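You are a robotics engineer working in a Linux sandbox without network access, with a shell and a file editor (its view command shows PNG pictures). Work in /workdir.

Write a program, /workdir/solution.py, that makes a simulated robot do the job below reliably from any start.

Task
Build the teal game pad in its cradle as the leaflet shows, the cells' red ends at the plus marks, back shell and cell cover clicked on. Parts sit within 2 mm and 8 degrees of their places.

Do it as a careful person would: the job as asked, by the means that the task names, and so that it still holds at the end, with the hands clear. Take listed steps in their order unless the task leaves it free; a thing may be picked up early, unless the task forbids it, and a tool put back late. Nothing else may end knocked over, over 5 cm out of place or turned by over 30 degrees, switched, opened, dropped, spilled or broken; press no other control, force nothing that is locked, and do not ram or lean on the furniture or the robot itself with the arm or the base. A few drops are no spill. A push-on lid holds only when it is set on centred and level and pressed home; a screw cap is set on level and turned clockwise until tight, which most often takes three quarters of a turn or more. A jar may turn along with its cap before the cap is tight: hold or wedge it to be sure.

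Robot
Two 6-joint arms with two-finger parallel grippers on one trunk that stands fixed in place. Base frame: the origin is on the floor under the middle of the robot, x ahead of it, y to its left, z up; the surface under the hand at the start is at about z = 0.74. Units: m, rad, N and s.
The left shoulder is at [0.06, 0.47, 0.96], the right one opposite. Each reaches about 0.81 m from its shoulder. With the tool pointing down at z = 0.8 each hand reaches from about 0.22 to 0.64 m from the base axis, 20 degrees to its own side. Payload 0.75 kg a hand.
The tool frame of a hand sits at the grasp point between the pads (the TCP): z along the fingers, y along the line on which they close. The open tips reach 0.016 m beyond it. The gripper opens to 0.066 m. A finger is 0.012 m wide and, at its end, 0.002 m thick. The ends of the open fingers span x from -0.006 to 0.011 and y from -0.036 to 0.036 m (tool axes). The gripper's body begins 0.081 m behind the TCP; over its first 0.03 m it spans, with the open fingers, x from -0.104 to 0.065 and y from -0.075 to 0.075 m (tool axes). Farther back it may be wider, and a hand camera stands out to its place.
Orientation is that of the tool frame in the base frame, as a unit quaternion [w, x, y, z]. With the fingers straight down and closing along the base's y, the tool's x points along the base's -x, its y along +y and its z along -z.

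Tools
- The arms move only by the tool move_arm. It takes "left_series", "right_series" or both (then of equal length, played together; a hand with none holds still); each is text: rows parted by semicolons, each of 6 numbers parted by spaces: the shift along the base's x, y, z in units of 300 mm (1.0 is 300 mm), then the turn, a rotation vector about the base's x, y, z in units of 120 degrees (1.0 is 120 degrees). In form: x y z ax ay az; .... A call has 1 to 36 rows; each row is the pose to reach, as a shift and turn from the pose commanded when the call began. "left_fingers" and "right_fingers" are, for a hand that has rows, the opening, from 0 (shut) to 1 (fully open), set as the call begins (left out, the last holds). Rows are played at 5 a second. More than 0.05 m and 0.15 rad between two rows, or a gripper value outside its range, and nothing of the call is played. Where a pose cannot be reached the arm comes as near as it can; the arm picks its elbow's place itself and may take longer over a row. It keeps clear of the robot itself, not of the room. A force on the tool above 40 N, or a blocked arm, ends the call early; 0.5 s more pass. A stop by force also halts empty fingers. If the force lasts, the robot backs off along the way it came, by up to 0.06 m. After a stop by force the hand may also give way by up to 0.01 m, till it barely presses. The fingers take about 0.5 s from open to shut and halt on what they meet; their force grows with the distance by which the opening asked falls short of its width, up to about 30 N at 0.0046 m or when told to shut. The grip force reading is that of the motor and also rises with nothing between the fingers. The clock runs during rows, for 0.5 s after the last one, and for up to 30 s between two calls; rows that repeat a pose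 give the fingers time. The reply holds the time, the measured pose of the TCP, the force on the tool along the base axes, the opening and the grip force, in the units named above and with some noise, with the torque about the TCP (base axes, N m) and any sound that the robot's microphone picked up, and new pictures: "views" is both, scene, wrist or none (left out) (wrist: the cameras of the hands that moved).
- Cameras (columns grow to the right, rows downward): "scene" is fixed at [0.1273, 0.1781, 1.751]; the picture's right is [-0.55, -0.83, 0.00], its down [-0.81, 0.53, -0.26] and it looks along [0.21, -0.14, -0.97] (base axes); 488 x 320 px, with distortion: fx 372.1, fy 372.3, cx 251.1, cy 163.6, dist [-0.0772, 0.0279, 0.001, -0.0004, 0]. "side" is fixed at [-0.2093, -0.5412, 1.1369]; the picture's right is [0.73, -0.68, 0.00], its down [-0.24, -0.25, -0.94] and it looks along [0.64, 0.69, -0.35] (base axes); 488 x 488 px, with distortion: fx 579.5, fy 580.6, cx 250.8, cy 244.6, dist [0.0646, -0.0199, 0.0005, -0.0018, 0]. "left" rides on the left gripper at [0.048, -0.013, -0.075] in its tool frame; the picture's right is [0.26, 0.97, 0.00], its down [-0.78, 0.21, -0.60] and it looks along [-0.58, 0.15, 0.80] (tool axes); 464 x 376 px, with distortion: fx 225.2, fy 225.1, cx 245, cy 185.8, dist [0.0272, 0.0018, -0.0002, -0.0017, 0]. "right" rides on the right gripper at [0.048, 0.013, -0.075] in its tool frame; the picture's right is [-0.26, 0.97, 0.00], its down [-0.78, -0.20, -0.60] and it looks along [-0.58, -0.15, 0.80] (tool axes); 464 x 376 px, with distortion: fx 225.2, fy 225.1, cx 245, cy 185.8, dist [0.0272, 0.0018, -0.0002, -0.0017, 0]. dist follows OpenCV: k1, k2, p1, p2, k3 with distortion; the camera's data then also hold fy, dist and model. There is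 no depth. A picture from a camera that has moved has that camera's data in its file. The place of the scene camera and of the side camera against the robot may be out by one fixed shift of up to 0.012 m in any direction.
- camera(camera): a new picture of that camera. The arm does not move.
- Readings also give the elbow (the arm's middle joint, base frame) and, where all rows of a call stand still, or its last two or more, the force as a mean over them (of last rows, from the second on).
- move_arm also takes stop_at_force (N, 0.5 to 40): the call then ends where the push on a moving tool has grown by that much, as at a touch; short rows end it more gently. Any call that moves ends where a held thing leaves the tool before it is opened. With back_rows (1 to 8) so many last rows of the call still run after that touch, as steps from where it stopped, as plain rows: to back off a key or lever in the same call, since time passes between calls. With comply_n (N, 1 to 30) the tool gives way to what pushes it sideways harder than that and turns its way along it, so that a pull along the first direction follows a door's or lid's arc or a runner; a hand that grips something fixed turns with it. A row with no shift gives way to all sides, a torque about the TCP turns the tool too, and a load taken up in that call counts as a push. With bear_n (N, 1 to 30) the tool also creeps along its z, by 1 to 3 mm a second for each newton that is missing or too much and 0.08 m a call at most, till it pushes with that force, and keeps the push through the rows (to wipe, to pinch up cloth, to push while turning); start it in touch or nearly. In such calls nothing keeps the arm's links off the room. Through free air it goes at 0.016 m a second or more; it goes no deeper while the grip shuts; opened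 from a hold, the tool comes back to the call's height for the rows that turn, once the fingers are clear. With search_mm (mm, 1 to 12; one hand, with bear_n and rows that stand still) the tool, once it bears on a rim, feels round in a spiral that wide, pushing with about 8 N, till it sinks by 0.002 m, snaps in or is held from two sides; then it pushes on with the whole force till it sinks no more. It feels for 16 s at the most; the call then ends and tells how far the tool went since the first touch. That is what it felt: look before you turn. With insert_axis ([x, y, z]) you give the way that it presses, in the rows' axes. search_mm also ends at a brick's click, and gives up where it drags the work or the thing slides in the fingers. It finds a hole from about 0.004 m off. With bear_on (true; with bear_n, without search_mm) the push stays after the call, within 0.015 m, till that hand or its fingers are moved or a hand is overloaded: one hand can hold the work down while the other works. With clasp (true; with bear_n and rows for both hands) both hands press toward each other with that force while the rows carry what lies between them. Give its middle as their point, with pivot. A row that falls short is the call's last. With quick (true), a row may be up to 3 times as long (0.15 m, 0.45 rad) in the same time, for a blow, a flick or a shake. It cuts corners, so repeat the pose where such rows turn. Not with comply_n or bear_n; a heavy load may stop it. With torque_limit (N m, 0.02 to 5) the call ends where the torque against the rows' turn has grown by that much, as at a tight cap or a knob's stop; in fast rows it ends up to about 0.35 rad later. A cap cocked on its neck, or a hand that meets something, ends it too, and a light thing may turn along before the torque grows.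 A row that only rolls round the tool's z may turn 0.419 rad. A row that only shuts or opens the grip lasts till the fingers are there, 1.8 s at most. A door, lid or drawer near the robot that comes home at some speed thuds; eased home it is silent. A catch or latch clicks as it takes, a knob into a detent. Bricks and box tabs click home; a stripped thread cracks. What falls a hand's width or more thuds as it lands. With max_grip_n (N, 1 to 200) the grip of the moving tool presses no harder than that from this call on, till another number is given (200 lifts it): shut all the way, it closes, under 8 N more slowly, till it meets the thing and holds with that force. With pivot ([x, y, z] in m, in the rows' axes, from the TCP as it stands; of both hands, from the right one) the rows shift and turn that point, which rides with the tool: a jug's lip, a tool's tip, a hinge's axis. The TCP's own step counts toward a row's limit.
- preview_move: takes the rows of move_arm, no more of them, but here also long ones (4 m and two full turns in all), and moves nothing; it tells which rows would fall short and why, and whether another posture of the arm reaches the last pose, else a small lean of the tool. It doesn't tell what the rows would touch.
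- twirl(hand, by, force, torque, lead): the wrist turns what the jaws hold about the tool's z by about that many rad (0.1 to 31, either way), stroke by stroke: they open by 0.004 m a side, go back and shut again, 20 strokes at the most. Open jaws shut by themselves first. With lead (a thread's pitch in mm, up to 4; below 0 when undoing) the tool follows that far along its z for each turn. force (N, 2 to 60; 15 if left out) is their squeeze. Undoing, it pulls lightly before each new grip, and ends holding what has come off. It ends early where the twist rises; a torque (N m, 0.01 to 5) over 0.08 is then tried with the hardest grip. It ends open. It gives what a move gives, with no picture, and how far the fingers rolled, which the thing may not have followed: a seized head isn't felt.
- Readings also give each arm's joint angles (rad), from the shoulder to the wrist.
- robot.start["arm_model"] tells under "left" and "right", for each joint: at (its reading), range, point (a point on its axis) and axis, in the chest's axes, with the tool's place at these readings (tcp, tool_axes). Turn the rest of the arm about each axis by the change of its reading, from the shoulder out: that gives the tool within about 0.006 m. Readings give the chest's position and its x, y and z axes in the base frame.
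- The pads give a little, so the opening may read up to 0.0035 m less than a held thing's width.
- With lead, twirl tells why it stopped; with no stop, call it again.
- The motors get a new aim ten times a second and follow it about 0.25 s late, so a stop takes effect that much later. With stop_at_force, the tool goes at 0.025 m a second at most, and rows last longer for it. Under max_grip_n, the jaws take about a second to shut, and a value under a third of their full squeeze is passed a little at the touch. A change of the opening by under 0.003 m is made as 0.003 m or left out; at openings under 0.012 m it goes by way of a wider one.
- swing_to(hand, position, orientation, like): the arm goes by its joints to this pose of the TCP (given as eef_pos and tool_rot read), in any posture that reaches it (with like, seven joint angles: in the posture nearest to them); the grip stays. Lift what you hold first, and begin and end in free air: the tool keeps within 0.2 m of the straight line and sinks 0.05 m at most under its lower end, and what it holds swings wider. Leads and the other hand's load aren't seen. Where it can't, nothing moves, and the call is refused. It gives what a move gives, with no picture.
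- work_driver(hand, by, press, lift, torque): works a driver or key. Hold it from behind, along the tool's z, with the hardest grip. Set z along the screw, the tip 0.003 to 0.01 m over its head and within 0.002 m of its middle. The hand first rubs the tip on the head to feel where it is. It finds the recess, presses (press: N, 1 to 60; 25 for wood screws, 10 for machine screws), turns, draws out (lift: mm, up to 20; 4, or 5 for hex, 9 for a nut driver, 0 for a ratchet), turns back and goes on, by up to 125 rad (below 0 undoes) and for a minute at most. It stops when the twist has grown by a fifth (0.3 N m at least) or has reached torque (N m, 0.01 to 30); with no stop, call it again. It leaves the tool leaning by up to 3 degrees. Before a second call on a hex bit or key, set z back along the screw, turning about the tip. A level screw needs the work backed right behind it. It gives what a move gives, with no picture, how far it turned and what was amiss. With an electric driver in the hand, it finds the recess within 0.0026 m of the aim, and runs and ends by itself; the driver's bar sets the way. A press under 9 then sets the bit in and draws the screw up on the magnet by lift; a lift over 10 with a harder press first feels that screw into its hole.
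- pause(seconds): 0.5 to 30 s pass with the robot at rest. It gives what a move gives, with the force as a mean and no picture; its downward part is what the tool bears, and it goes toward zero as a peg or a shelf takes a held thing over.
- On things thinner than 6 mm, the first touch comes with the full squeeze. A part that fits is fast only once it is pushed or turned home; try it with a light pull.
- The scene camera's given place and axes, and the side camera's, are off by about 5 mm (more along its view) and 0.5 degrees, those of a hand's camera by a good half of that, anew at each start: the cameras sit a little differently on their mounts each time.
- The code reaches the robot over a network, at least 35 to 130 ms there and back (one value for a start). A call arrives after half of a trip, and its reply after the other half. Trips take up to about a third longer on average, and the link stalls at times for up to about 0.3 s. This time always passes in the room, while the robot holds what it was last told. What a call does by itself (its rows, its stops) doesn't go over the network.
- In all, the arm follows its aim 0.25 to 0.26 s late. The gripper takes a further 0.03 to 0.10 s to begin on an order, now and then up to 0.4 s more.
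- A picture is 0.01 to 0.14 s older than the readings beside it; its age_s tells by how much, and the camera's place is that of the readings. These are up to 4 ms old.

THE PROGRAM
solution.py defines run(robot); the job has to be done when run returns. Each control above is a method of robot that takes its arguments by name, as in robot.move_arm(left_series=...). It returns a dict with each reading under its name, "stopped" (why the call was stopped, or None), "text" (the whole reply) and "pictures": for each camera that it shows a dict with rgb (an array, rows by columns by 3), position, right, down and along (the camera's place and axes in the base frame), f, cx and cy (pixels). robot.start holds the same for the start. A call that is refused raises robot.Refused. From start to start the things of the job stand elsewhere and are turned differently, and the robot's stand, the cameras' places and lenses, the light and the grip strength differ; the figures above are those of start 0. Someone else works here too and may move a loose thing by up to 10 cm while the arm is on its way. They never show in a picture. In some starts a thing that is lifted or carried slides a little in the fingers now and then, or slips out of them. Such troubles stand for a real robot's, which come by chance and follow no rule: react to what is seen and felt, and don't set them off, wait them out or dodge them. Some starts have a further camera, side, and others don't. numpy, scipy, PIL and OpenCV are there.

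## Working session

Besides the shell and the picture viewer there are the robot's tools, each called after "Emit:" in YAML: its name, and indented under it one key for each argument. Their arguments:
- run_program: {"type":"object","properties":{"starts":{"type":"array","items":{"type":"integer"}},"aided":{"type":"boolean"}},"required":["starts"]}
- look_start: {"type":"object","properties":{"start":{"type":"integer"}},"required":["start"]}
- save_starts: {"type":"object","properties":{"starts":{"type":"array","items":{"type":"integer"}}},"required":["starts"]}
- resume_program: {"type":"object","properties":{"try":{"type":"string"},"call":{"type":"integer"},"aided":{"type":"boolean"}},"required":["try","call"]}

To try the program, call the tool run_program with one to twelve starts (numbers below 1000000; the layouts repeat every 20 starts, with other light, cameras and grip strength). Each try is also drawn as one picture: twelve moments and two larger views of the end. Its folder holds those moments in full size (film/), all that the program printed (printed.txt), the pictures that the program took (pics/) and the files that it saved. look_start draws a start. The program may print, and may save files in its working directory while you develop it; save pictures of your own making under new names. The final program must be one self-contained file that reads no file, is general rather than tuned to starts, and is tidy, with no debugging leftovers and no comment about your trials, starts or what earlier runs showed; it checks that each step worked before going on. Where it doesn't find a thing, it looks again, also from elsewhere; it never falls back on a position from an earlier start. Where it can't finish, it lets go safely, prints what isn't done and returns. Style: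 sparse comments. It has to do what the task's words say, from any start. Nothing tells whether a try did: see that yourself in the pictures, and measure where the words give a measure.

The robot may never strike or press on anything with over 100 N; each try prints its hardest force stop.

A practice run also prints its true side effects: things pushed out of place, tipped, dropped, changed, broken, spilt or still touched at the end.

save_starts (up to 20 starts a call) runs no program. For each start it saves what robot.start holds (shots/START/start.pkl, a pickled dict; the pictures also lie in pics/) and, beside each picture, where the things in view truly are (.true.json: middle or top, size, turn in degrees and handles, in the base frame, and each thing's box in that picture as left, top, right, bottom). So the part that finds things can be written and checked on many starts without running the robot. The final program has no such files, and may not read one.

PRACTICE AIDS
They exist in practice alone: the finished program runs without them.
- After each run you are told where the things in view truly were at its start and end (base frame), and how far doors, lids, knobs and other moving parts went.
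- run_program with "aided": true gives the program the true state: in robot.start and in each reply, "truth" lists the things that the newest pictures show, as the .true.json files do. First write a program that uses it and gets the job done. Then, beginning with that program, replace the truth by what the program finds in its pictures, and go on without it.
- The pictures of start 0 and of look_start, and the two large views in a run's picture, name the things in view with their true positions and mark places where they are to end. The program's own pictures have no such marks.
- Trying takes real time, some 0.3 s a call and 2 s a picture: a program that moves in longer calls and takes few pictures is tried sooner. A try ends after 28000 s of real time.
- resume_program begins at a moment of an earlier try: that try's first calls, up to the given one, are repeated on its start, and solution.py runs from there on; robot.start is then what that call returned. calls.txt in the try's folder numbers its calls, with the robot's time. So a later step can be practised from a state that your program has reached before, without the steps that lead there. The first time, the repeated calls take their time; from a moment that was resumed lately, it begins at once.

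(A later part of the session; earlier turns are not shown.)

```bash
cd /workdir; ls -la . src dev tmp runs | head -150; wc -l src/*.py dev/*.py
```

```text
.:
total 72
drwxr-xr-x  9 agent agent  4096 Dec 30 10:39 .
drwxr-xr-x 22 root  root   4096 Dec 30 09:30 ..
drwxr-xr-x  2 agent agent  4096 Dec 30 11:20 dev
-rw-r--r--  1 agent agent   887 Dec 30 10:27 mont.py
drwxr-xr-x  2 agent agent  4096 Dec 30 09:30 pics
drwxr-xr-x 25 agent agent  4096 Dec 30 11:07 runs
drwxr-xr-x 22 agent agent  4096 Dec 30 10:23 shots
-rw-r--r--  1 agent agent 22125 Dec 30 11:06 solution.py
drwxr-xr-x  2 agent agent  4096 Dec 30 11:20 src
drwxr-xr-x  3 agent agent  4096 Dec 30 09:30 start0
drwxr-xr-x  2 agent agent  4096 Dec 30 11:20 tmp
-rw-r--r--  1 agent agent   293 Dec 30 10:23 up.py

dev:
total 128
drwxr-xr-x 2 agent agent 4096 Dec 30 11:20 .
drwxr-xr-x 9 agent agent 4096 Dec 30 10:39 ..
-rw-r--r-- 1 agent agent  334 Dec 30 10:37 data.py
-rw-r--r-- 1 agent agent 2057 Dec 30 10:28 e1.py
-rw-r--r-- 1 agent agent  973 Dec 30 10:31 e2.py
-rw-r--r-- 1 agent agent 1221 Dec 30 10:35 e3.py
-rw-r--r-- 1 agent agent 3936 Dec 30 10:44 e4.py
-rw-r--r-- 1 agent agent 2800 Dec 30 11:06 e5.py
-rw-r--r-- 1 agent agent 5392 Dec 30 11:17 eng.py
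-rw-r--r-- 1 agent agent 3157 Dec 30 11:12 fingerfit.py
-rw-r--r-- 1 agent agent 1718 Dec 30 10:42 kin.py
-rw-r--r-- 1 agent agent 4615 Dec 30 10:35 lib0.py
-rw-r--r-- 1 agent agent 3826 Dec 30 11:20 models.py
-rw-r--r-- 1 agent agent 1276 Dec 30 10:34 ortho.py
-rw-r--r-- 1 agent agent 1065 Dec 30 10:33 plot.py
-rw-r--r-- 1 agent agent 3055 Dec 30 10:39 shellfit.py
-rw-r--r-- 1 agent agent  662 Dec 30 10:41 t1.py
-rw-r--r-- 1 agent agent  276 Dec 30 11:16 t10.py
-rw-r--r-- 1 agent agent  608 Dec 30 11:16 t11.py
-rw-r--r-- 1 agent agent 1929 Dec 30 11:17 t12.py
-rw-r--r-- 1 agent agent 2919 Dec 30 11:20 t13.py
-rw-r--r-- 1 agent agent  963 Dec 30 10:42 t2.py
-rw-r--r-- 1 agent agent  384 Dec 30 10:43 t3.py
-rw-r--r-- 1 agent agent  532 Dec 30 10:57 t4.py
-rw-r--r-- 1 agent agent 1024 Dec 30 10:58 t5.py
-rw-r--r-- 1 agent agent 2124 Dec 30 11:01 t6.py
-rw-r--r-- 1 agent agent  807 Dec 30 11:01 t7.py
-rw-r--r-- 1 agent agent 1400 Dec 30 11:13 t8.py
-rw-r--r-- 1 agent agent 2148 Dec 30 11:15 t9.py
-rw-r--r-- 1 agent agent  689 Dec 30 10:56 v8.py

runs:
total 100
drwxr-xr-x 25 agent agent 4096 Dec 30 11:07 .
drwxr-xr-x  9 agent agent 4096 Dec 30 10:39 ..
drwxr-xr-x  3 agent agent 4096 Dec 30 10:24 002_start7
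drwxr-xr-x  4 agent agent 4096 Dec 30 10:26 003_start0
drwxr-xr-x  4 agent agent 4096 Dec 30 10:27 004_start0
drwxr-xr-x  4 agent agent 4096 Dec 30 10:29 005_start0
drwxr-xr-x  4 agent agent 4096 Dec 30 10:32 006_start0
drwxr-xr-x  4 agent agent 4096 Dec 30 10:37 007_start10
drwxr-xr-x  4 agent agent 4096 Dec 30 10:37 007_start11
drwxr-xr-x  4 agent agent 4096 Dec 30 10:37 007_start6
drwxr-xr-x  4 agent agent 4096 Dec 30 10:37 007_start8
drwxr-xr-x  4 agent agent 4096 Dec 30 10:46 008_start0
drwxr-xr-x  4 agent agent 4096 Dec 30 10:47 008_start11
drwxr-xr-x  4 agent agent 4096 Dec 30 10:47 008_start6
drwxr-xr-x  4 agent agent 4096 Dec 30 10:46 008_start9
drwxr-xr-x  4 agent agent 4096 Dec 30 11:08 009_start20
drwxr-xr-x  4 agent agent 4096 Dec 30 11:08 009_start21
drwxr-xr-x  4 agent agent 4096 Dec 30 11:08 009_start22
drwxr-xr-x  4 agent agent 4096 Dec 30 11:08 009_start23
drwxr-xr-x  4 agent agent 4096 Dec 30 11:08 009_start24
drwxr-xr-x  4 agent agent 4096 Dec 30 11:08 009_start25
drwxr-xr-x  4 agent agent 4096 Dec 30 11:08 009_start26
drwxr-xr-x  4 agent agent 4096 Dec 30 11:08 009_start28
drwxr-xr-x  4 agent agent 4096 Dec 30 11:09 009_start29
drwxr-xr-x  4 agent agent 4096 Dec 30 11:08 009_start31

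src:
total 44
drwxr-xr-x 2 agent agent 4096 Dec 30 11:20 .
drwxr-xr-x 9 agent agent 4096 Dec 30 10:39 ..
-rw-r--r-- 1 agent agent 7231 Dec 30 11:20 a_geometry.py
-rw-r--r-- 1 agent agent 7334 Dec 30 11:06 b_arm.py
-rw-r--r-- 1 agent agent 9551 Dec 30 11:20 c_vision.py
-rw-r--r-- 1 agent agent 3469 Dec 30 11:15 d_fingers.py
-rw-r--r-- 1 agent agent 2417 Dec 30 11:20 f_calibration.py

tmp:
total 130700
drwxr-xr-x 2 agent agent      4096 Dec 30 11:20 .
drwxr-xr-x 9 agent agent      4096 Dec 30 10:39 ..
-rw-r--r-- 1 agent agent   1487776 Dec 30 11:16 a.png
-rw-r--r-- 1 agent agent    822632 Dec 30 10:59 b.png
-rw-r--r-- 1 agent agent    115937 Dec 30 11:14 cal.pkl
-rw-r--r-- 1 agent agent 125026720 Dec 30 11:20 close.pkl
-rw-r--r-- 1 agent agent      1249 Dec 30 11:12 finger.pkl
-rw-r--r-- 1 agent agent    112777 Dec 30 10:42 kin.pkl
-rw-r--r-- 1 agent agent   3152151 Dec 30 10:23 sc_a.png
-rw-r--r-- 1 agent agent   3063253 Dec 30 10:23 sc_b.png
-rw-r--r-- 1 agent agent       478 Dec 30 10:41 shellpar.pkl
-rw-r--r-- 1 agent agent       471 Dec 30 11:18 shellpar2.pkl
-rw-r--r-- 1 agent agent     20170 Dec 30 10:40 shellposes.pkl
  186 src/a_geometry.py
  156 src/b_arm.py
  195 src/c_vision.py
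   63 src/d_fingers.py
   46 src/f_calibration.py
    8 dev/data.py
   30 dev/e1.py
   19 dev/e2.py
   27 dev/e3.py
   60 dev/e4.py
   49 dev/e5.py
   97 dev/eng.py
   51 dev/fingerfit.py
   34 dev/kin.py
   89 dev/lib0.py
   43 dev/models.py
   23 dev/ortho.py
   21 dev/plot.py
   47 dev/shellfit.py
   16 dev/t1.py
    5 dev/t10.py
    9 dev/t11.py
   32 dev/t12.py
   46 dev/t13.py
   15 dev/t2.py
    6 dev/t3.py
    8 dev/t4.py
   17 dev/t5.py
   36 dev/t6.py
   14 dev/t7.py
   18 dev/t8.py
   33 dev/t9.py
   13 dev/v8.py
 1512 total
```

```bash
cd /workdir; cat src/a_geometry.py src/b_arm.py
```

```text
"""Builds the teal game pad in its cradle. Lengths are in mm, poses are 4x4 matrices."""
import itertools
from dataclasses import dataclass, field
from functools import cached_property

import cv2
import numpy as np
from scipy.spatial import cKDTree
from scipy.spatial.transform import Rotation

X, Y, Z = np.eye(3)
TABLE = 740.0


# ---------------------------------------------------------------- geometry

def unit(v):
    v = np.asarray(v, float)
    return v / np.maximum(np.linalg.norm(v, axis=-1, keepdims=True), 1e-12)


def spin(vector):
    return cv2.Rodrigues(np.asarray(vector, float))[0]


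def spin_of(matrix):
    return Rotation.from_matrix(matrix[:3, :3]).as_rotvec()


def pose(at=(0, 0, 0), turn=None):
    T = np.eye(4)
    T[:3, 3] = at
    if turn is not None:
        T[:3, :3] = turn
    return T


def turned(axis, degrees, at=(0, 0, 0)):
    return pose(at, spin(np.asarray(axis, float) * np.radians(degrees)))


def inverse(T):
    return pose(-T[:3, :3].T @ T[:3, 3], T[:3, :3].T)


def carry(T, points):
    return np.asarray(points, float) @ T[:3, :3].T + T[:3, 3]


def nudged(T, step):
    """T shifted by step[:3] and turned about its own origin by step[3:], in the outer frame's axes."""
    return pose(T[:3, 3] + step[:3], spin(step[3:]) @ T[:3, :3])


def shifted(T, shift):
    return pose(T[:3, 3] + shift, T[:3, :3])


def difference(A, B):
    """The step that nudges B onto A."""
    return np.r_[A[:3, 3] - B[:3, 3], spin_of(A[:3, :3] @ B[:3, :3].T)]


def angle(a, b):
    return np.degrees(np.arccos(np.clip(unit(a) @ unit(b), -1, 1)))


def heading(T):
    return np.degrees(np.arctan2(T[1, 0], T[0, 0]))


def disc(diameter, x=0.0, y=0.0):
    a = np.linspace(0, 2 * np.pi, 32, endpoint=False)
    return np.c_[np.cos(a), np.sin(a)] * diameter / 2 + (x, y)


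def rect(length, width, x=0.0, y=0.0, corner=0.0):
    signs = np.array([(1, 1), (-1, 1), (-1, -1), (1, -1)])
    centres = signs * (length / 2 - corner, width / 2 - corner) + (x, y)
    if not corner:
        return centres
    a = np.radians(np.arange(4)[:, None] * 90 + np.linspace(0, 90, 7))
    return (centres[:, None] + corner * np.stack([np.cos(a), np.sin(a)], -1)).reshape(-1, 2)


def plus(length, width, x=0.0, y=0.0):
    arm = np.array([(length, -width), (length, width), (width, width)]) / 2
    return np.vstack([arm @ spin(Z * k * np.pi / 2)[:2, :2].T for k in range(4)]) + (x, y)


@dataclass
class Prism:
    outline: np.ndarray
    low: float
    high: float
    colour: str
    holes: tuple = ()
    drawn: bool = True


class Shape:
    """A rigid thing as a stack of prisms: its solid, its edges and points on its skin."""
    CELL = 0.2

    def __init__(self, *prisms, spacing=1.0):
        self.prisms, self.spacing = prisms, spacing
        flat = np.vstack([p.outline for p in prisms])
        self.levels = np.unique([(p.low, p.high) for p in prisms])
        self.low = np.r_[flat.min(0), self.levels[0]]
        self.high = np.r_[flat.max(0), self.levels[-1]]
        self.middle = (self.low + self.high) / 2
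        self.radius = np.linalg.norm(self.high - self.middle)
        self._fill()
        self._trace()

    def _fill(self):
        size = np.ceil((self.high - self.low)[:2] / self.CELL).astype(int) + 5
        self.grid = np.zeros((len(self.levels) + 1, size[1], size[0]), np.uint8)
        for index, p in enumerate(self.prisms, 1):
            mask = np.zeros(self.grid.shape[1:], np.uint8)
            for ring, value in [(p.outline, 1)] + [(hole, 0) for hole in p.holes]:
                corners = ((ring - self.low[:2]) / self.CELL + 2) * 16
                cv2.fillPoly(mask, [np.round(corners).astype(np.int32)], value, shift=4)
            first, last = np.searchsorted(self.levels, (p.low, p.high)) + 1
            self.grid[first:last, mask > 0] = index

    def inside(self, points):
        """The number of the prism at each point, or 0."""
        cell = (points[..., :2] - self.low[:2]) / self.CELL + 2.5
        column = np.clip(cell[..., 0].astype(int), 0, self.grid.shape[2] - 1)
        row = np.clip(cell[..., 1].astype(int), 0, self.grid.shape[1] - 1)
        return self.grid[np.searchsorted(self.levels, points[..., 2]), row, column]

    def _along(self, a, b):
        n = max(1, round(np.linalg.norm(b - a) / self.spacing))
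        return a + (b - a) * ((np.arange(n) + 0.5) / n)[:, None]

    def _trace(self):
        rows = []

        def add(a, b, first, second, smooth):
            points = self._along(a, b)
            rows.append(np.c_[points, np.tile(np.r_[unit(b - a), first, second, smooth], (len(points), 1))])

        for p in self.prisms:
            for ring in [p.outline] + [hole[::-1] for hole in p.holes] if p.drawn else []:
                after = np.roll(ring, -1, 0)
                outward = np.cross(unit(np.c_[after - ring, np.zeros(len(ring))]), Z)
                for a, b, out, before in zip(ring, after, outward, np.roll(outward, 1, 0)):
                    add(np.r_[a, p.high], np.r_[b, p.high], Z, out, False)
                    add(np.r_[a, p.low], np.r_[b, p.low], -Z, out, False)
                    if p.high - p.low > 1.5:
                        add(np.r_[a, p.low], np.r_[a, p.high], before, out, before @ out > 0.9)
        rows = np.vstack(rows)
        points, first, second, smooth = rows[:, :3], rows[:, 6:9], rows[:, 9:12], rows[:, 12] > 0
        sides = np.stack([a * first + b * second for a in (1, -1) for b in (1, -1)])
        around = self.inside(points + 0.4 * sides)
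        filled = (around > 0).sum(0)
        colours = np.array([''] + [p.colour for p in self.prisms])[around]
        painted = (filled == 2) & np.any([(colours[k] != colours[3]) & (around[k] > 0) for k in range(3)], 0)
        self.kept = np.where(smooth, around[0] == 0, (filled % 2 == 1) | painted)
        free = unit(np.where(smooth[:, None], sides[0], (sides * (around == 0)[..., None]).sum(0)))
        self.all_points = points
        self.points, self.tangents, self.first, self.second, self.smooth, self.free = (
            a[self.kept] for a in (points, rows[:, 3:6], first, second, smooth, free))

    def hides(self, points, eye):
        """Which points the solid hides from the eye, all in the shape's frame."""
        way = unit(eye - points)
        way = np.where(abs(way) < 1e-9, 1e-9, way)
        spans = (np.stack([self.low, self.high])[:, None] - points) / way
        near, far = np.maximum(spans.min(0).max(1), 0), spans.max(0).min(1)
        hidden = np.zeros(len(points), bool)
        k = np.flatnonzero(far > near)
        if len(k):
            steps = int(np.clip((far - near)[k].max() / 0.6, 2, 70))
            t = near[k, None] + (far - near)[k, None] * np.linspace(0, 1, steps) ** 1.3
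            hidden[k] = self.inside(points[k, None] + way[k, None] * t[..., None]).any(1)
        return hidden

    def facing(self, eye):
        """Indices of the edge points that can be seen from the eye."""
        way = eye - self.points
        contour = ((way * self.first).sum(1) > 0) != ((way * self.second).sum(1) > 0)
        k = np.flatnonzero((contour | ~self.smooth) & (abs((unit(way) * self.tangents).sum(1)) < 0.95))
        return k[~self.hides(self.points[k] + 0.45 * self.free[k], eye)]


# ---------------------------------------------------------------- arms

UPPER_ARM, ELBOW_BEND, FOREARM, HAND = np.hypot(300, 60), np.arctan2(60, 300), 300.0, 199.8
LOWEST = np.array([-3.0, -1.5, 0.58, -2.9, 0.2, -3.05])
HIGHEST = np.array([3.0, 1.2, 2.9, 2.9, 2.15, 3.05])
FULL_GAP = 66.0
DOWN = np.diag([-1.0, 1.0, -1.0])


def about(axis, angles):
    return Rotation.from_rotvec(np.multiply.outer(np.ravel(angles), axis)).as_matrix().reshape(np.shape(angles) + (3, 3))


def aimed(at, yaw=0.0, lean=0.0):
    """A tool pose with the fingers down, leaning away from the camera's side, turned about the vertical."""
    return pose(at, spin(Z * np.radians(yaw)) @ spin(-Y * np.radians(lean)) @ DOWN)


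class Arm:
    """One arm: its kinematics with their calibration, and moves that allow for sag and friction."""

    def __init__(self, robot, side):
        self.robot, self.side = robot, side
        self.sign = -1 if side == 'left' else 1
        self.shoulder = np.array([60.0, -470.0 * self.sign, 960.0])
        along = unit([-0.577, -0.1528 * self.sign, 0.8024])
        right = unit(np.cross(along, Z))
        self.nominal_mount = pose((48.2, 12.7 * self.sign, -74.7), np.c_[right, np.cross(along, right), along])
        self.mount = self.nominal_mount.copy()
        self.errors = np.zeros(6)
        self.encoder_bias = np.zeros(6)
        self.note(robot.start)
        self.aim = self.q.copy()
        self.opening = FULL_GAP

    def forward(self, q):
        q = np.moveaxis(np.asarray(q, float), -1, 0)
        base = about(Z, self.sign * q[0])
        forearm = base @ about(Y, q[1] + q[2])
        R = forearm @ about(Z, self.sign * q[3]) @ about(Y, q[4]) @ about(Z, self.sign * q[5])
        T = np.zeros(R.shape[:-2] + (4, 4))
        T[..., :3, :3], T[..., 3, 3] = R, 1
        T[..., :3, 3] = self.shoulder + base @ about(Y, q[1]) @ (60, 0, 300) + FOREARM * forearm[..., 2] + HAND * R[..., 2]
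        return T

    def backward(self, T):
        wrist = T[..., :3, 3] - HAND * T[..., :3, 2] - self.shoulder
        yaw = np.arctan2(wrist[..., 1], wrist[..., 0])
        cosine = ((wrist ** 2).sum(-1) - UPPER_ARM ** 2 - FOREARM ** 2) / (2 * UPPER_ARM * FOREARM)
        elbow = np.arccos(np.clip(cosine, -1, 1))
        upper = (np.arctan2(np.hypot(wrist[..., 0], wrist[..., 1]), wrist[..., 2])
                 - np.arctan2(FOREARM * np.sin(elbow), UPPER_ARM + FOREARM * np.cos(elbow)))
        M = np.swapaxes(about(Z, yaw) @ about(Y, upper + elbow), -1, -2) @ T[..., :3, :3]
        return np.stack([self.sign * yaw, upper - ELBOW_BEND, elbow + ELBOW_BEND,
                         self.sign * np.arctan2(M[..., 1, 2], M[..., 0, 2]), np.arccos(np.clip(M[..., 2, 2], -1, 1)),
                         self.sign * np.arctan2(M[..., 2, 1], -M[..., 2, 0])], -1)

    def tool_at(self, q):
        return self.forward(q + self.errors)

    def joints_for(self, T):
        return self.backward(T) - self.errors

    @property
    def tool(self):
        return self.tool_at(self.q)

    @staticmethod
    def play(q):
        """How far the joints sag behind their aim, and the half width of their friction bands."""
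        forearm = np.sin(q[1] + q[2])
        lever = 0.6 * np.sin(q[1] + ELBOW_BEND) + 0.3 * forearm
        return (np.array([0, 7.2 + 26.7 * lever, 10.4 * forearm - 3.7, 0, 1, 0]) / 1000,
                np.array([2.5, 10.5 + 14.5 * lever, 7.3, 3, 3.8, 2.5]) / 1000)

    def note(self, reply):
        self.reply = reply
        self.gap = 1000 * reply[self.side + '_finger_gap']
        self.force = np.array(reply[self.side + '_force'])
        encoders = np.delete(reply[self.side + '_joint angles'], 2)
        shot = (reply.get('pictures') or {}).get(self.side)
        self.picture = Picture(shot) if shot else None
        if shot:
            self.q = self.backward(self.picture.read @ inverse(self.nominal_mount))
            self.encoder_bias += 0.3 * (self.q - encoders - self.encoder_bias)
            self.picture.q, self.picture.gap, self.picture.arm = self.q, self.gap, self
            self.picture.pose = self.tool @ self.mount
        else:
            self.q = encoders + self.encoder_bias
        return self.picture

    def swing(self, q):
        """Goes by the joints; this also makes the commanded pose known."""
        T = self.forward(q)
        turn = Rotation.from_matrix(T[:3, :3]).as_quat(scalar_first=True)
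        self.note(self.robot.swing_to(hand=self.side, position=list(T[:3, 3] / 1000), orientation=list(turn),
                                      like=list(np.insert(q, 2, 0))))
        self.aim = np.array(q)

    def leads(self, path):
        """The aims that bring the joints along the path."""
        sag, band = self.play(self.q)
        lead, before, aims = np.clip(self.aim + sag - self.q, -band, band), self.q, []
        for q in path:
            sag, band = self.play(q)
            lead = np.clip(lead + 10 * (q - before), -band, band)
            aims.append(q - sag + lead)
            before = q
        return aims

    def play_rows(self, aims, opening=None, look=False, **options):
        """Plays joint aims as rows, with more rows between those that lie too far apart."""
        rows, before = [], self.aim
        for aim in aims:
            for n in itertools.count(1):
                steps = before + np.outer(np.arange(n + 1) / n, aim - before)
                poses = self.forward(steps)
                if all((np.linalg.norm(difference(B, A).reshape(2, 3), axis=1) < (48, 0.147)).all()
                       for A, B in zip(poses, poses[1:])):
                    break
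            rows += zip(steps[1:], poses[1:])
            before = aim
        if opening is not None:
            self.opening = float(np.clip(opening, 0, FULL_GAP))
            options[self.side + '_fingers'] = self.opening / FULL_GAP
        while rows:
            batch, rows = rows[:36], rows[36:]
            start = self.forward(self.aim)
            scale = np.repeat([300, np.radians(120)], 3)
            options[self.side + '_series'] = ';'.join(
                ' '.join(f'{x:.7f}' for x in difference(T, start) / scale) for _, T in batch)
            self.note(self.robot.move_arm(views='wrist' if look and not rows else 'none', **options))
            self.aim = batch[-1][0]
            if self.reply['stopped'] or any('out of reach' in key for key in self.reply):
                return False
        return True

    def follow(self, path, rest=1, **options):
        aims = self.leads(path)
        return self.play_rows(aims + aims[-1:] * rest, **options)

    def line(self, T, step=12.0, start=None):
        """Joints along a straight way to T."""
        start = self.tool if start is None else start
        way = difference(T, start)
        n = int(max(np.linalg.norm(way[:3]) / step, np.linalg.norm(way[3:]) / 0.1)) + 1
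        return list(self.joints_for(np.array([nudged(start, way * (k + 1) / n) for k in range(n)])))

    def arc(self, q, start=None):
        """Joints along the way to q in joint space."""
        start = self.q if start is None else start
        way = difference(self.tool_at(q), self.tool_at(start))
        n = int(max(np.linalg.norm(way[:3]) / 36, abs(q - start).max() / 0.125, np.linalg.norm(way[3:]) / 0.125)) + 1
        return [start + (q - start) * (k + 1) / n for k in range(n)]
```

```bash
cd /workdir; cat src/c_vision.py src/d_fingers.py src/f_calibration.py
```

```text
# ---------------------------------------------------------------- pictures

CLOSE = 3.5


class Picture:
    """One picture of a hand camera, with the camera's pose in the base frame."""

    def __init__(self, shot):
        self.rgb = np.ascontiguousarray(shot['rgb'])
        self.size = np.array(self.rgb.shape[1::-1])
        self.focal = np.array([shot['f'], shot.get('fy', shot['f'])], float)
        self.centre = np.array([shot['cx'], shot['cy']], float)
        self.dist = np.array(shot.get('dist', np.zeros(5)), float)
        u, _, vt = np.linalg.svd(np.array([shot['right'], shot['down'], shot['along']]).T)
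        self.read = pose(np.array(shot['position']) * 1000, u @ vt)
        self.pose = self.read.copy()
        self.smooth = cv2.GaussianBlur(self.rgb.astype(np.float32), (0, 0), 0.7)
        self.tones = 12 * np.sqrt(self.smooth + 12)
        self.masked = np.zeros(self.rgb.shape[:2], np.uint8)

    @cached_property
    def edge_maps(self):
        """For eight directions, how clear an edge across that direction lies near each pixel."""
        gx, gy = (cv2.Sobel(self.tones, cv2.CV_32F, *order) / 8 for order in ((1, 0), (0, 1)))
        slopes = [np.linalg.norm(gx * np.cos(a) + gy * np.sin(a), axis=2) for a in np.arange(8) * np.pi / 8]
        pure = [np.maximum(slopes[k] - slopes[k - 4], 0).astype(np.float32) for k in range(8)]
        return np.array([cv2.dilate(255 * m / (m + 4), np.ones((3, 3))) for m in pure], np.uint8)

    def project(self, points):
        """Pixels of points given in the camera's frame."""
        k1, k2, p1, p2 = self.dist[:4]
        x, y = (np.clip(points[..., k] / np.maximum(points[..., 2], 1), -3, 3) for k in (0, 1))
        r = x * x + y * y
        gain = 1 + r * (k1 + r * k2)
        return np.stack([x * gain + 2 * p1 * x * y + p2 * (r + 2 * x * x),
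                         y * gain + 2 * p2 * x * y + p1 * (r + 2 * y * y)], -1) * self.focal + self.centre

    def pixels(self, points):
        return self.project(carry(inverse(self.pose), points))

    def rays(self, pixels):
        K = np.array([[self.focal[0], 0, self.centre[0]], [0, self.focal[1], self.centre[1]], [0, 0, 1]])
        flat = cv2.undistortPoints(np.asarray(pixels, float).reshape(-1, 1, 2), K, self.dist).reshape(-1, 2)
        return unit(np.c_[flat, np.ones(len(flat))]) @ self.pose[:3, :3].T

    def on_plane(self, pixels, height):
        rays, eye = self.rays(pixels), self.pose[:3, 3]
        return eye + rays * ((height - eye[2]) / np.minimum(rays[:, 2], -0.05))[:, None]

    def clear(self, pixels, margin=3):
        """Which pixels lie in the picture and beside the fingers."""
        inside = ((pixels >= margin) & (pixels < self.size - margin - 1)).all(-1)
        at = np.clip(pixels + 0.5, 0, self.size - 1).astype(int)
        return inside & (self.masked[at[..., 1], at[..., 0]] == 0)


def sample(image, pixels):
    flat = pixels.reshape(-1, pixels.shape[-2], 2).astype(np.float32)
    values = cv2.remap(image, flat, None, cv2.INTER_LINEAR, borderMode=cv2.BORDER_REPLICATE)
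    return values.reshape(pixels.shape[:-1] + image.shape[2:])


def visible_edges(picture, shape, T, others=()):
    """Indices of the shape's edge points that the picture shows; poses are in the camera's frame."""
    k = shape.facing(inverse(T)[:3, 3])
    k = k[picture.clear(picture.project(carry(T, shape.points[k])))]
    for other, U in others:
        back = inverse(U)
        k = k[~other.hides(carry(back @ T, shape.points[k] + 0.45 * shape.free[k]), back[:3, 3])]
    return k


def distinct_edges(picture, shape, T, k):
    """Drops the creases that run so close to another edge that the picture cannot part them."""
    _, uv, normals = edge_frames(picture, T, shape.points[k], shape.tangents[k])
    way = inverse(T)[:3, 3] - shape.points[k]
    crease = ((way * shape.first[k]).sum(1) > 0) == ((way * shape.second[k]).sum(1) > 0)
    a, b = cKDTree(uv).query_pairs(CLOSE+1, output_type='ndarray').T
    a, b = np.r_[a, b], np.r_[b, a]
    apart = abs(((uv[a] - uv[b]) * normals[a]).sum(1))
    crowded = (apart > 0.5) & (apart < CLOSE) & (abs((normals[a] * normals[b]).sum(1)) > 0.9) & crease[a]
    crowded &= abs(((shape.points[k[a]] - shape.points[k[b]]) * unit(shape.first + shape.second)[k[a]]).sum(1)) > 0.4
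    return np.delete(k, a[crowded])


def edge_frames(picture, T, points, tangents):
    """Camera-frame points, their pixels and the edges' normals in the picture."""
    P = carry(T, points)
    uv = picture.project(P)
    along = unit(picture.project(P + 0.1 * tangents @ T[:3, :3].T) - uv)
    return P, uv, along[:, ::-1] * (1, -1)


def nearest_edges(picture, uv, normals, spread):
    """For each pixel the offset along its normal to the likeliest edge, and that edge's strength."""
    reach = np.ceil(2.2 * spread + 1.5)
    t = np.arange(-reach, reach + 0.25, 0.5)
    line = uv[:, None] + normals[:, None] * t[:, None]
    side = normals[:, None, ::-1] * (1, -1)
    profile = sum(sample(picture.tones, line + k * side) for k in (-1.2, 0, 1.2)) / 3
    slope = np.linalg.norm(profile[:, 2:] - profile[:, :-2], axis=2)
    left, mid, right = slope[:, :-2], slope[:, 1:-1], slope[:, 2:]
    peaks = (mid >= left) & (mid > right) & picture.clear(line[:, 2:-2], 1)
    worth = peaks * mid ** 2 / (mid ** 2 + 6 ** 2) * mid ** 0.3 * np.exp(-0.5 * (t[2:-2] / spread) ** 2)
    rows, best = np.arange(len(uv)), worth.argmax(1)
    a, b, c = left[rows, best], mid[rows, best], right[rows, best]
    offset = t[2:-2][best] + 0.25 * (a - c) / np.minimum(a - 2 * b + c, -1e-6)
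    found = worth[rows, best] > 0
    return np.where(found, offset, 0), b * found


def pixel_motion(picture, T, P, normals):
    """How far a nudge of T moves the points P along their normals, in pixels."""
    across = normals * picture.focal / P[:, 2:]
    by_point = np.c_[across, -(across * P[:, :2]).sum(1) / P[:, 2]]
    return np.c_[by_point, np.cross(P - T[:3, 3], by_point)]


def edge_equations(picture, T, points, tangents, spread):
    """Residuals in pixels, their weights, and their derivatives by a nudge of T."""
    P, uv, normals = edge_frames(picture, T, points, tangents)
    offset, strength = nearest_edges(picture, uv, normals, spread)
    return offset, strength ** 2 / (strength ** 2 + 5 ** 2), pixel_motion(picture, T, P, normals)


@dataclass
class Sighting:
    """A pose fitted in one picture, with its information matrix and the share of edges that bear it out."""
    picture: Picture
    pose: np.ndarray
    information: np.ndarray
    support: float
    count: int
    score: float = 0.0

    def __post_init__(self):
        self.camera = self.picture.pose.copy()


def doubt(across, height, tilt, yaw):
    """An information matrix from standard deviations in mm and degrees."""
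    return np.diag(np.r_[across, across, height, np.radians([tilt, tilt, yaw])] ** -2.0)


def both(R):
    return np.kron(np.eye(2), R)


def fit(picture, shape, start, prior, spreads=(4, 2.5, 1.5, 1, 0.8), others=(), mean=None):
    """Moves the shape from its start till its edges lie on the picture's; all poses are in the base frame."""
    back = inverse(picture.pose)
    axes = both(back[:3, :3])
    T, mean, prior = back @ start, back @ (start if mean is None else mean), axes @ prior @ axes.T
    others = [(other, back @ U) for other, U in others]
    for index, spread in enumerate(spreads):
        if index % 2 == 0:
            k = distinct_edges(picture, shape, T, visible_edges(picture, shape, T, others))
            if len(k) < 12:
                return Sighting(picture, start, np.zeros((6, 6)), 0.0, 0)
            k = k[::len(k) // 600 + 1]
        for _ in range(2):
            offset, weight, J = edge_equations(picture, T, shape.points[k], shape.tangents[k], spread)
            step, pull = np.zeros(6), prior @ difference(mean, T)
            for _ in range(3):
                w = weight / (1 + ((offset - J @ step) / (0.6 * spread + 0.1)) ** 2) ** 2
                H = J.T @ (J * w[:, None])
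                step = np.linalg.solve(H + prior, J.T @ (w * offset) + pull)
            T = nudged(T, step)
    support = (weight * np.exp(-0.5 * ((offset - J @ step) / 0.7) ** 2)).mean()
    return Sighting(picture, picture.pose @ T, axes.T @ H @ axes, support, len(k))


def sweep(picture, shape, T, radius, others=()):
    """The level shift of T within the radius at which its edges best meet the picture's: (merit, pose)."""
    back = inverse(picture.pose)
    k = visible_edges(picture, shape, back @ T, [(other, back @ U) for other, U in others])
    if len(k) < 12:
        return 0.0, T
    k = k[::len(k) // 120 + 1]
    P, uv, normals = edge_frames(picture, back @ T, shape.points[k], shape.tangents[k])
    motion = np.stack([picture.project(P + back[:3, axis]) - uv for axis in (0, 1)])
    pitch = 1.5 / np.linalg.norm(motion, axis=2).mean()
    line = np.arange(-(radius // pitch), radius // pitch + 1) * pitch
    shifts = np.stack(np.meshgrid(line, line), -1).reshape(-1, 2)
    shifts = shifts[np.linalg.norm(shifts, axis=1) <= radius]
    at = np.clip(uv + 0.5 + np.tensordot(shifts, motion, 1), 0, picture.size - 1).astype(int)
    direction = np.round(np.arctan2(normals[:, 1], normals[:, 0]) * 8 / np.pi).astype(int) % 8
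    column, row = at[..., 0], at[..., 1]
    merit = np.where(picture.masked[row, column], 50, picture.edge_maps[direction, row, column]).mean(1) / 255
    merit *= 1 - 0.08 * (shifts ** 2).sum(1) / max(radius, 1) ** 2
    best = merit.argmax()
    return merit[best], shifted(T, np.r_[shifts[best], 0])


# ---------------------------------------------------------------- fingers

TIP = np.array([3.9, 0.0, 16.5])


def finger_section(z):
    """The corners of the +y finger's cross section at this z of the tool, with the fingers shut."""
    back = TIP[2] - z
    return np.array([(x, y, z) for x in (8.8 + 0.199 * back, -1 - 0.365 * back) for y in (0.102 * back - 0.12, 1.92 + 0.442 * back)])


FINGER_PIECES = [np.vstack([finger_section(16.5), finger_section(-40)]),
                 np.array([(x, y, z) for x, z in ((20, -39), (25.5, -45), (25, -53), (19.5, -60), (19.5, -76), (-30, -68),
                                                  (-21.6, -40)) for y in (1.7 - 0.102 * z, 27.5 - 0.15 * (z + 39))])]


def on_fingers(points, gap):
    """Points of the +y finger, on both fingers at this opening."""
    return np.stack([(points + Y * gap / 2) * (1, side, 1) for side in (1, -1)])


def mask_fingers(picture, mount, gap):
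    picture.masked[:] = 0
    for piece in FINGER_PIECES:
        for corners in on_fingers(piece, gap):
            points = carry(inverse(mount), (corners[:, None] + corners).reshape(-1, 3) / 2)
            points[:, 2] = np.maximum(points[:, 2], 0.5 * np.linalg.norm(points[:, :2], axis=1))
            hull = cv2.convexHull(np.round(picture.project(points) * 8).astype(np.int32))
            cv2.fillConvexPoly(picture.masked, hull, 1, shift=3)
    picture.masked = cv2.dilate(picture.masked, cv2.getStructuringElement(cv2.MORPH_ELLIPSE, (5, 5)))


def measure_mount(pictures, nominal):
    """The camera's pose on the hand, from the outline that the open fingers keep through all the pictures."""
    near_in, near_out, far_in, _ = finger_section(16.5)
    base = finger_section(-38)
    lines = [(near_out, base[1], 16), (near_in, far_in, 6), (far_in, base[2], 18)]
    points = np.vstack([a + np.outer(np.linspace(0, 1, n + 3)[2:-1], b - a) for a, b, n in lines])
    ahead = points + np.vstack([np.tile(unit(b - a), (n, 1)) for a, b, n in lines])
    points, ahead = (on_fingers(p, FULL_GAP).reshape(-1, 3) for p in (points, ahead))
    inner = np.repeat(on_fingers(finger_section(0).mean(0), FULL_GAP), len(points) // 2, 0)
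    picture = pictures[0]
    image = np.percentile([p.smooth.mean(2) for p in pictures], 65, axis=0).astype(np.float32)
    T = mean = inverse(nominal)
    prior = doubt(3, 3, 0.35, 0.35) * 0.1
    for spread in (14, 9, 6, 4, 2.5, 1.5, 1.5, 1.5):
        P, uv, normals = edge_frames(picture, T, points, ahead - points)
        normals *= np.sign(((uv - picture.project(carry(T, inner))) * normals).sum(1))[:, None]
        t = np.arange(-2.5 * spread - 2, 2.5 * spread + 2.1, 0.5)
        profile = sample(image, uv[:, None] + normals[:, None] * t[:, None])
        rise = profile[:, 2:] - profile[:, :-2]
        worth = rise * np.exp(-0.5 * (t[1:-1] / spread / 1.5) ** 2) / (profile[:, :-2] + 20) ** (spread > 2)
        best = np.clip(worth.argmax(1), 1, len(t) - 4)
        a, b, c = (rise[np.arange(len(uv)), best + k] for k in (-1, 0, 1))
        offset = t[best + 1] + np.clip(0.25 * (a - c) / np.minimum(a - 2 * b + c, -1e-6), -0.5, 0.5)
        J, step = pixel_motion(picture, T, P, normals), np.zeros(6)
        for _ in range(4):
            w = (b > 2) * picture.clear(uv) / (1 + ((offset - J @ step) / (0.5 * spread)) ** 2)
            step = np.linalg.solve(J.T @ (J * w[:, None]) + prior, J.T @ (w * offset) + prior @ difference(mean, T))
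        T = nudged(T, step)
    return inverse(T)


# ---------------------------------------------------------------- calibration

def trust(sighting):
    """The sighting's information, less what the play of the arm and the bias of edges take away."""
    lever = np.eye(6)
    lever[:3, 3:] = np.cross(np.eye(3), sighting.pose[:3, 3] - sighting.camera[:3, 3]).T
    play = lever @ np.diag([0.5] * 3 + [0.0025] * 3) ** 2 @ lever.T + np.diag([0, 0, 0, 0.012, 0.012, 0.003]) ** 2
    return np.linalg.solve(np.eye(6) + sighting.information @ play, sighting.information)


def seen_pose(sighting):
    """Where the sighting puts the thing under the present calibration."""
    picture = sighting.picture
    return picture.arm.tool_at(picture.q) @ picture.arm.mount @ inverse(sighting.camera) @ sighting.pose


def calibrate(arms, landmarks):
    """Finds the joints' zero errors from landmarks, each (expected pose, its information, sightings)."""
    poses = [expected for expected, _, _ in landmarks]
    size = 6 * (len(arms) + len(landmarks))
    stiffness = np.array([25, 12, 12, 45, 45, 45.0]) ** -2 * 1e6
    for turn in range(6):
        H, g = np.zeros((size, size)), np.zeros(size)
        for index, arm in enumerate(arms):
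            own = np.arange(6) + 6 * index
            H[own, own], g[own] = stiffness, -stiffness * arm.errors
        for index, (expected, prior, sightings) in enumerate(landmarks):
            own = np.arange(6) + 6 * (len(arms) + index)
            H[np.ix_(own, own)] += prior
            g[own] += prior @ difference(expected, poses[index])
            for sighting in sightings:
                arm, q, seen = sighting.picture.arm, sighting.picture.q, seen_pose(sighting)
                riding = inverse(arm.tool_at(q)) @ seen
                by_joint = np.array([difference(T @ riding, seen) for T in arm.tool_at(q + 1e-5 * np.eye(6))]).T * 1e5
                J, miss, W = np.c_[-by_joint, np.eye(6)], difference(seen, poses[index]), trust(sighting)
                W = W / (1 + (turn > 1) * (miss @ W @ miss) / 20)
                used = np.r_[np.arange(6) + 6 * arms.index(arm), own]
                H[np.ix_(used, used)] += J.T @ W @ J
                g[used] += J.T @ W @ miss
        step = np.linalg.solve(H, g).reshape(-1, 6)
        for arm, change in zip(arms, step):
            arm.errors = arm.errors + change
        poses = [nudged(T, change) for T, change in zip(poses, step[len(arms):])]
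    return poses
```

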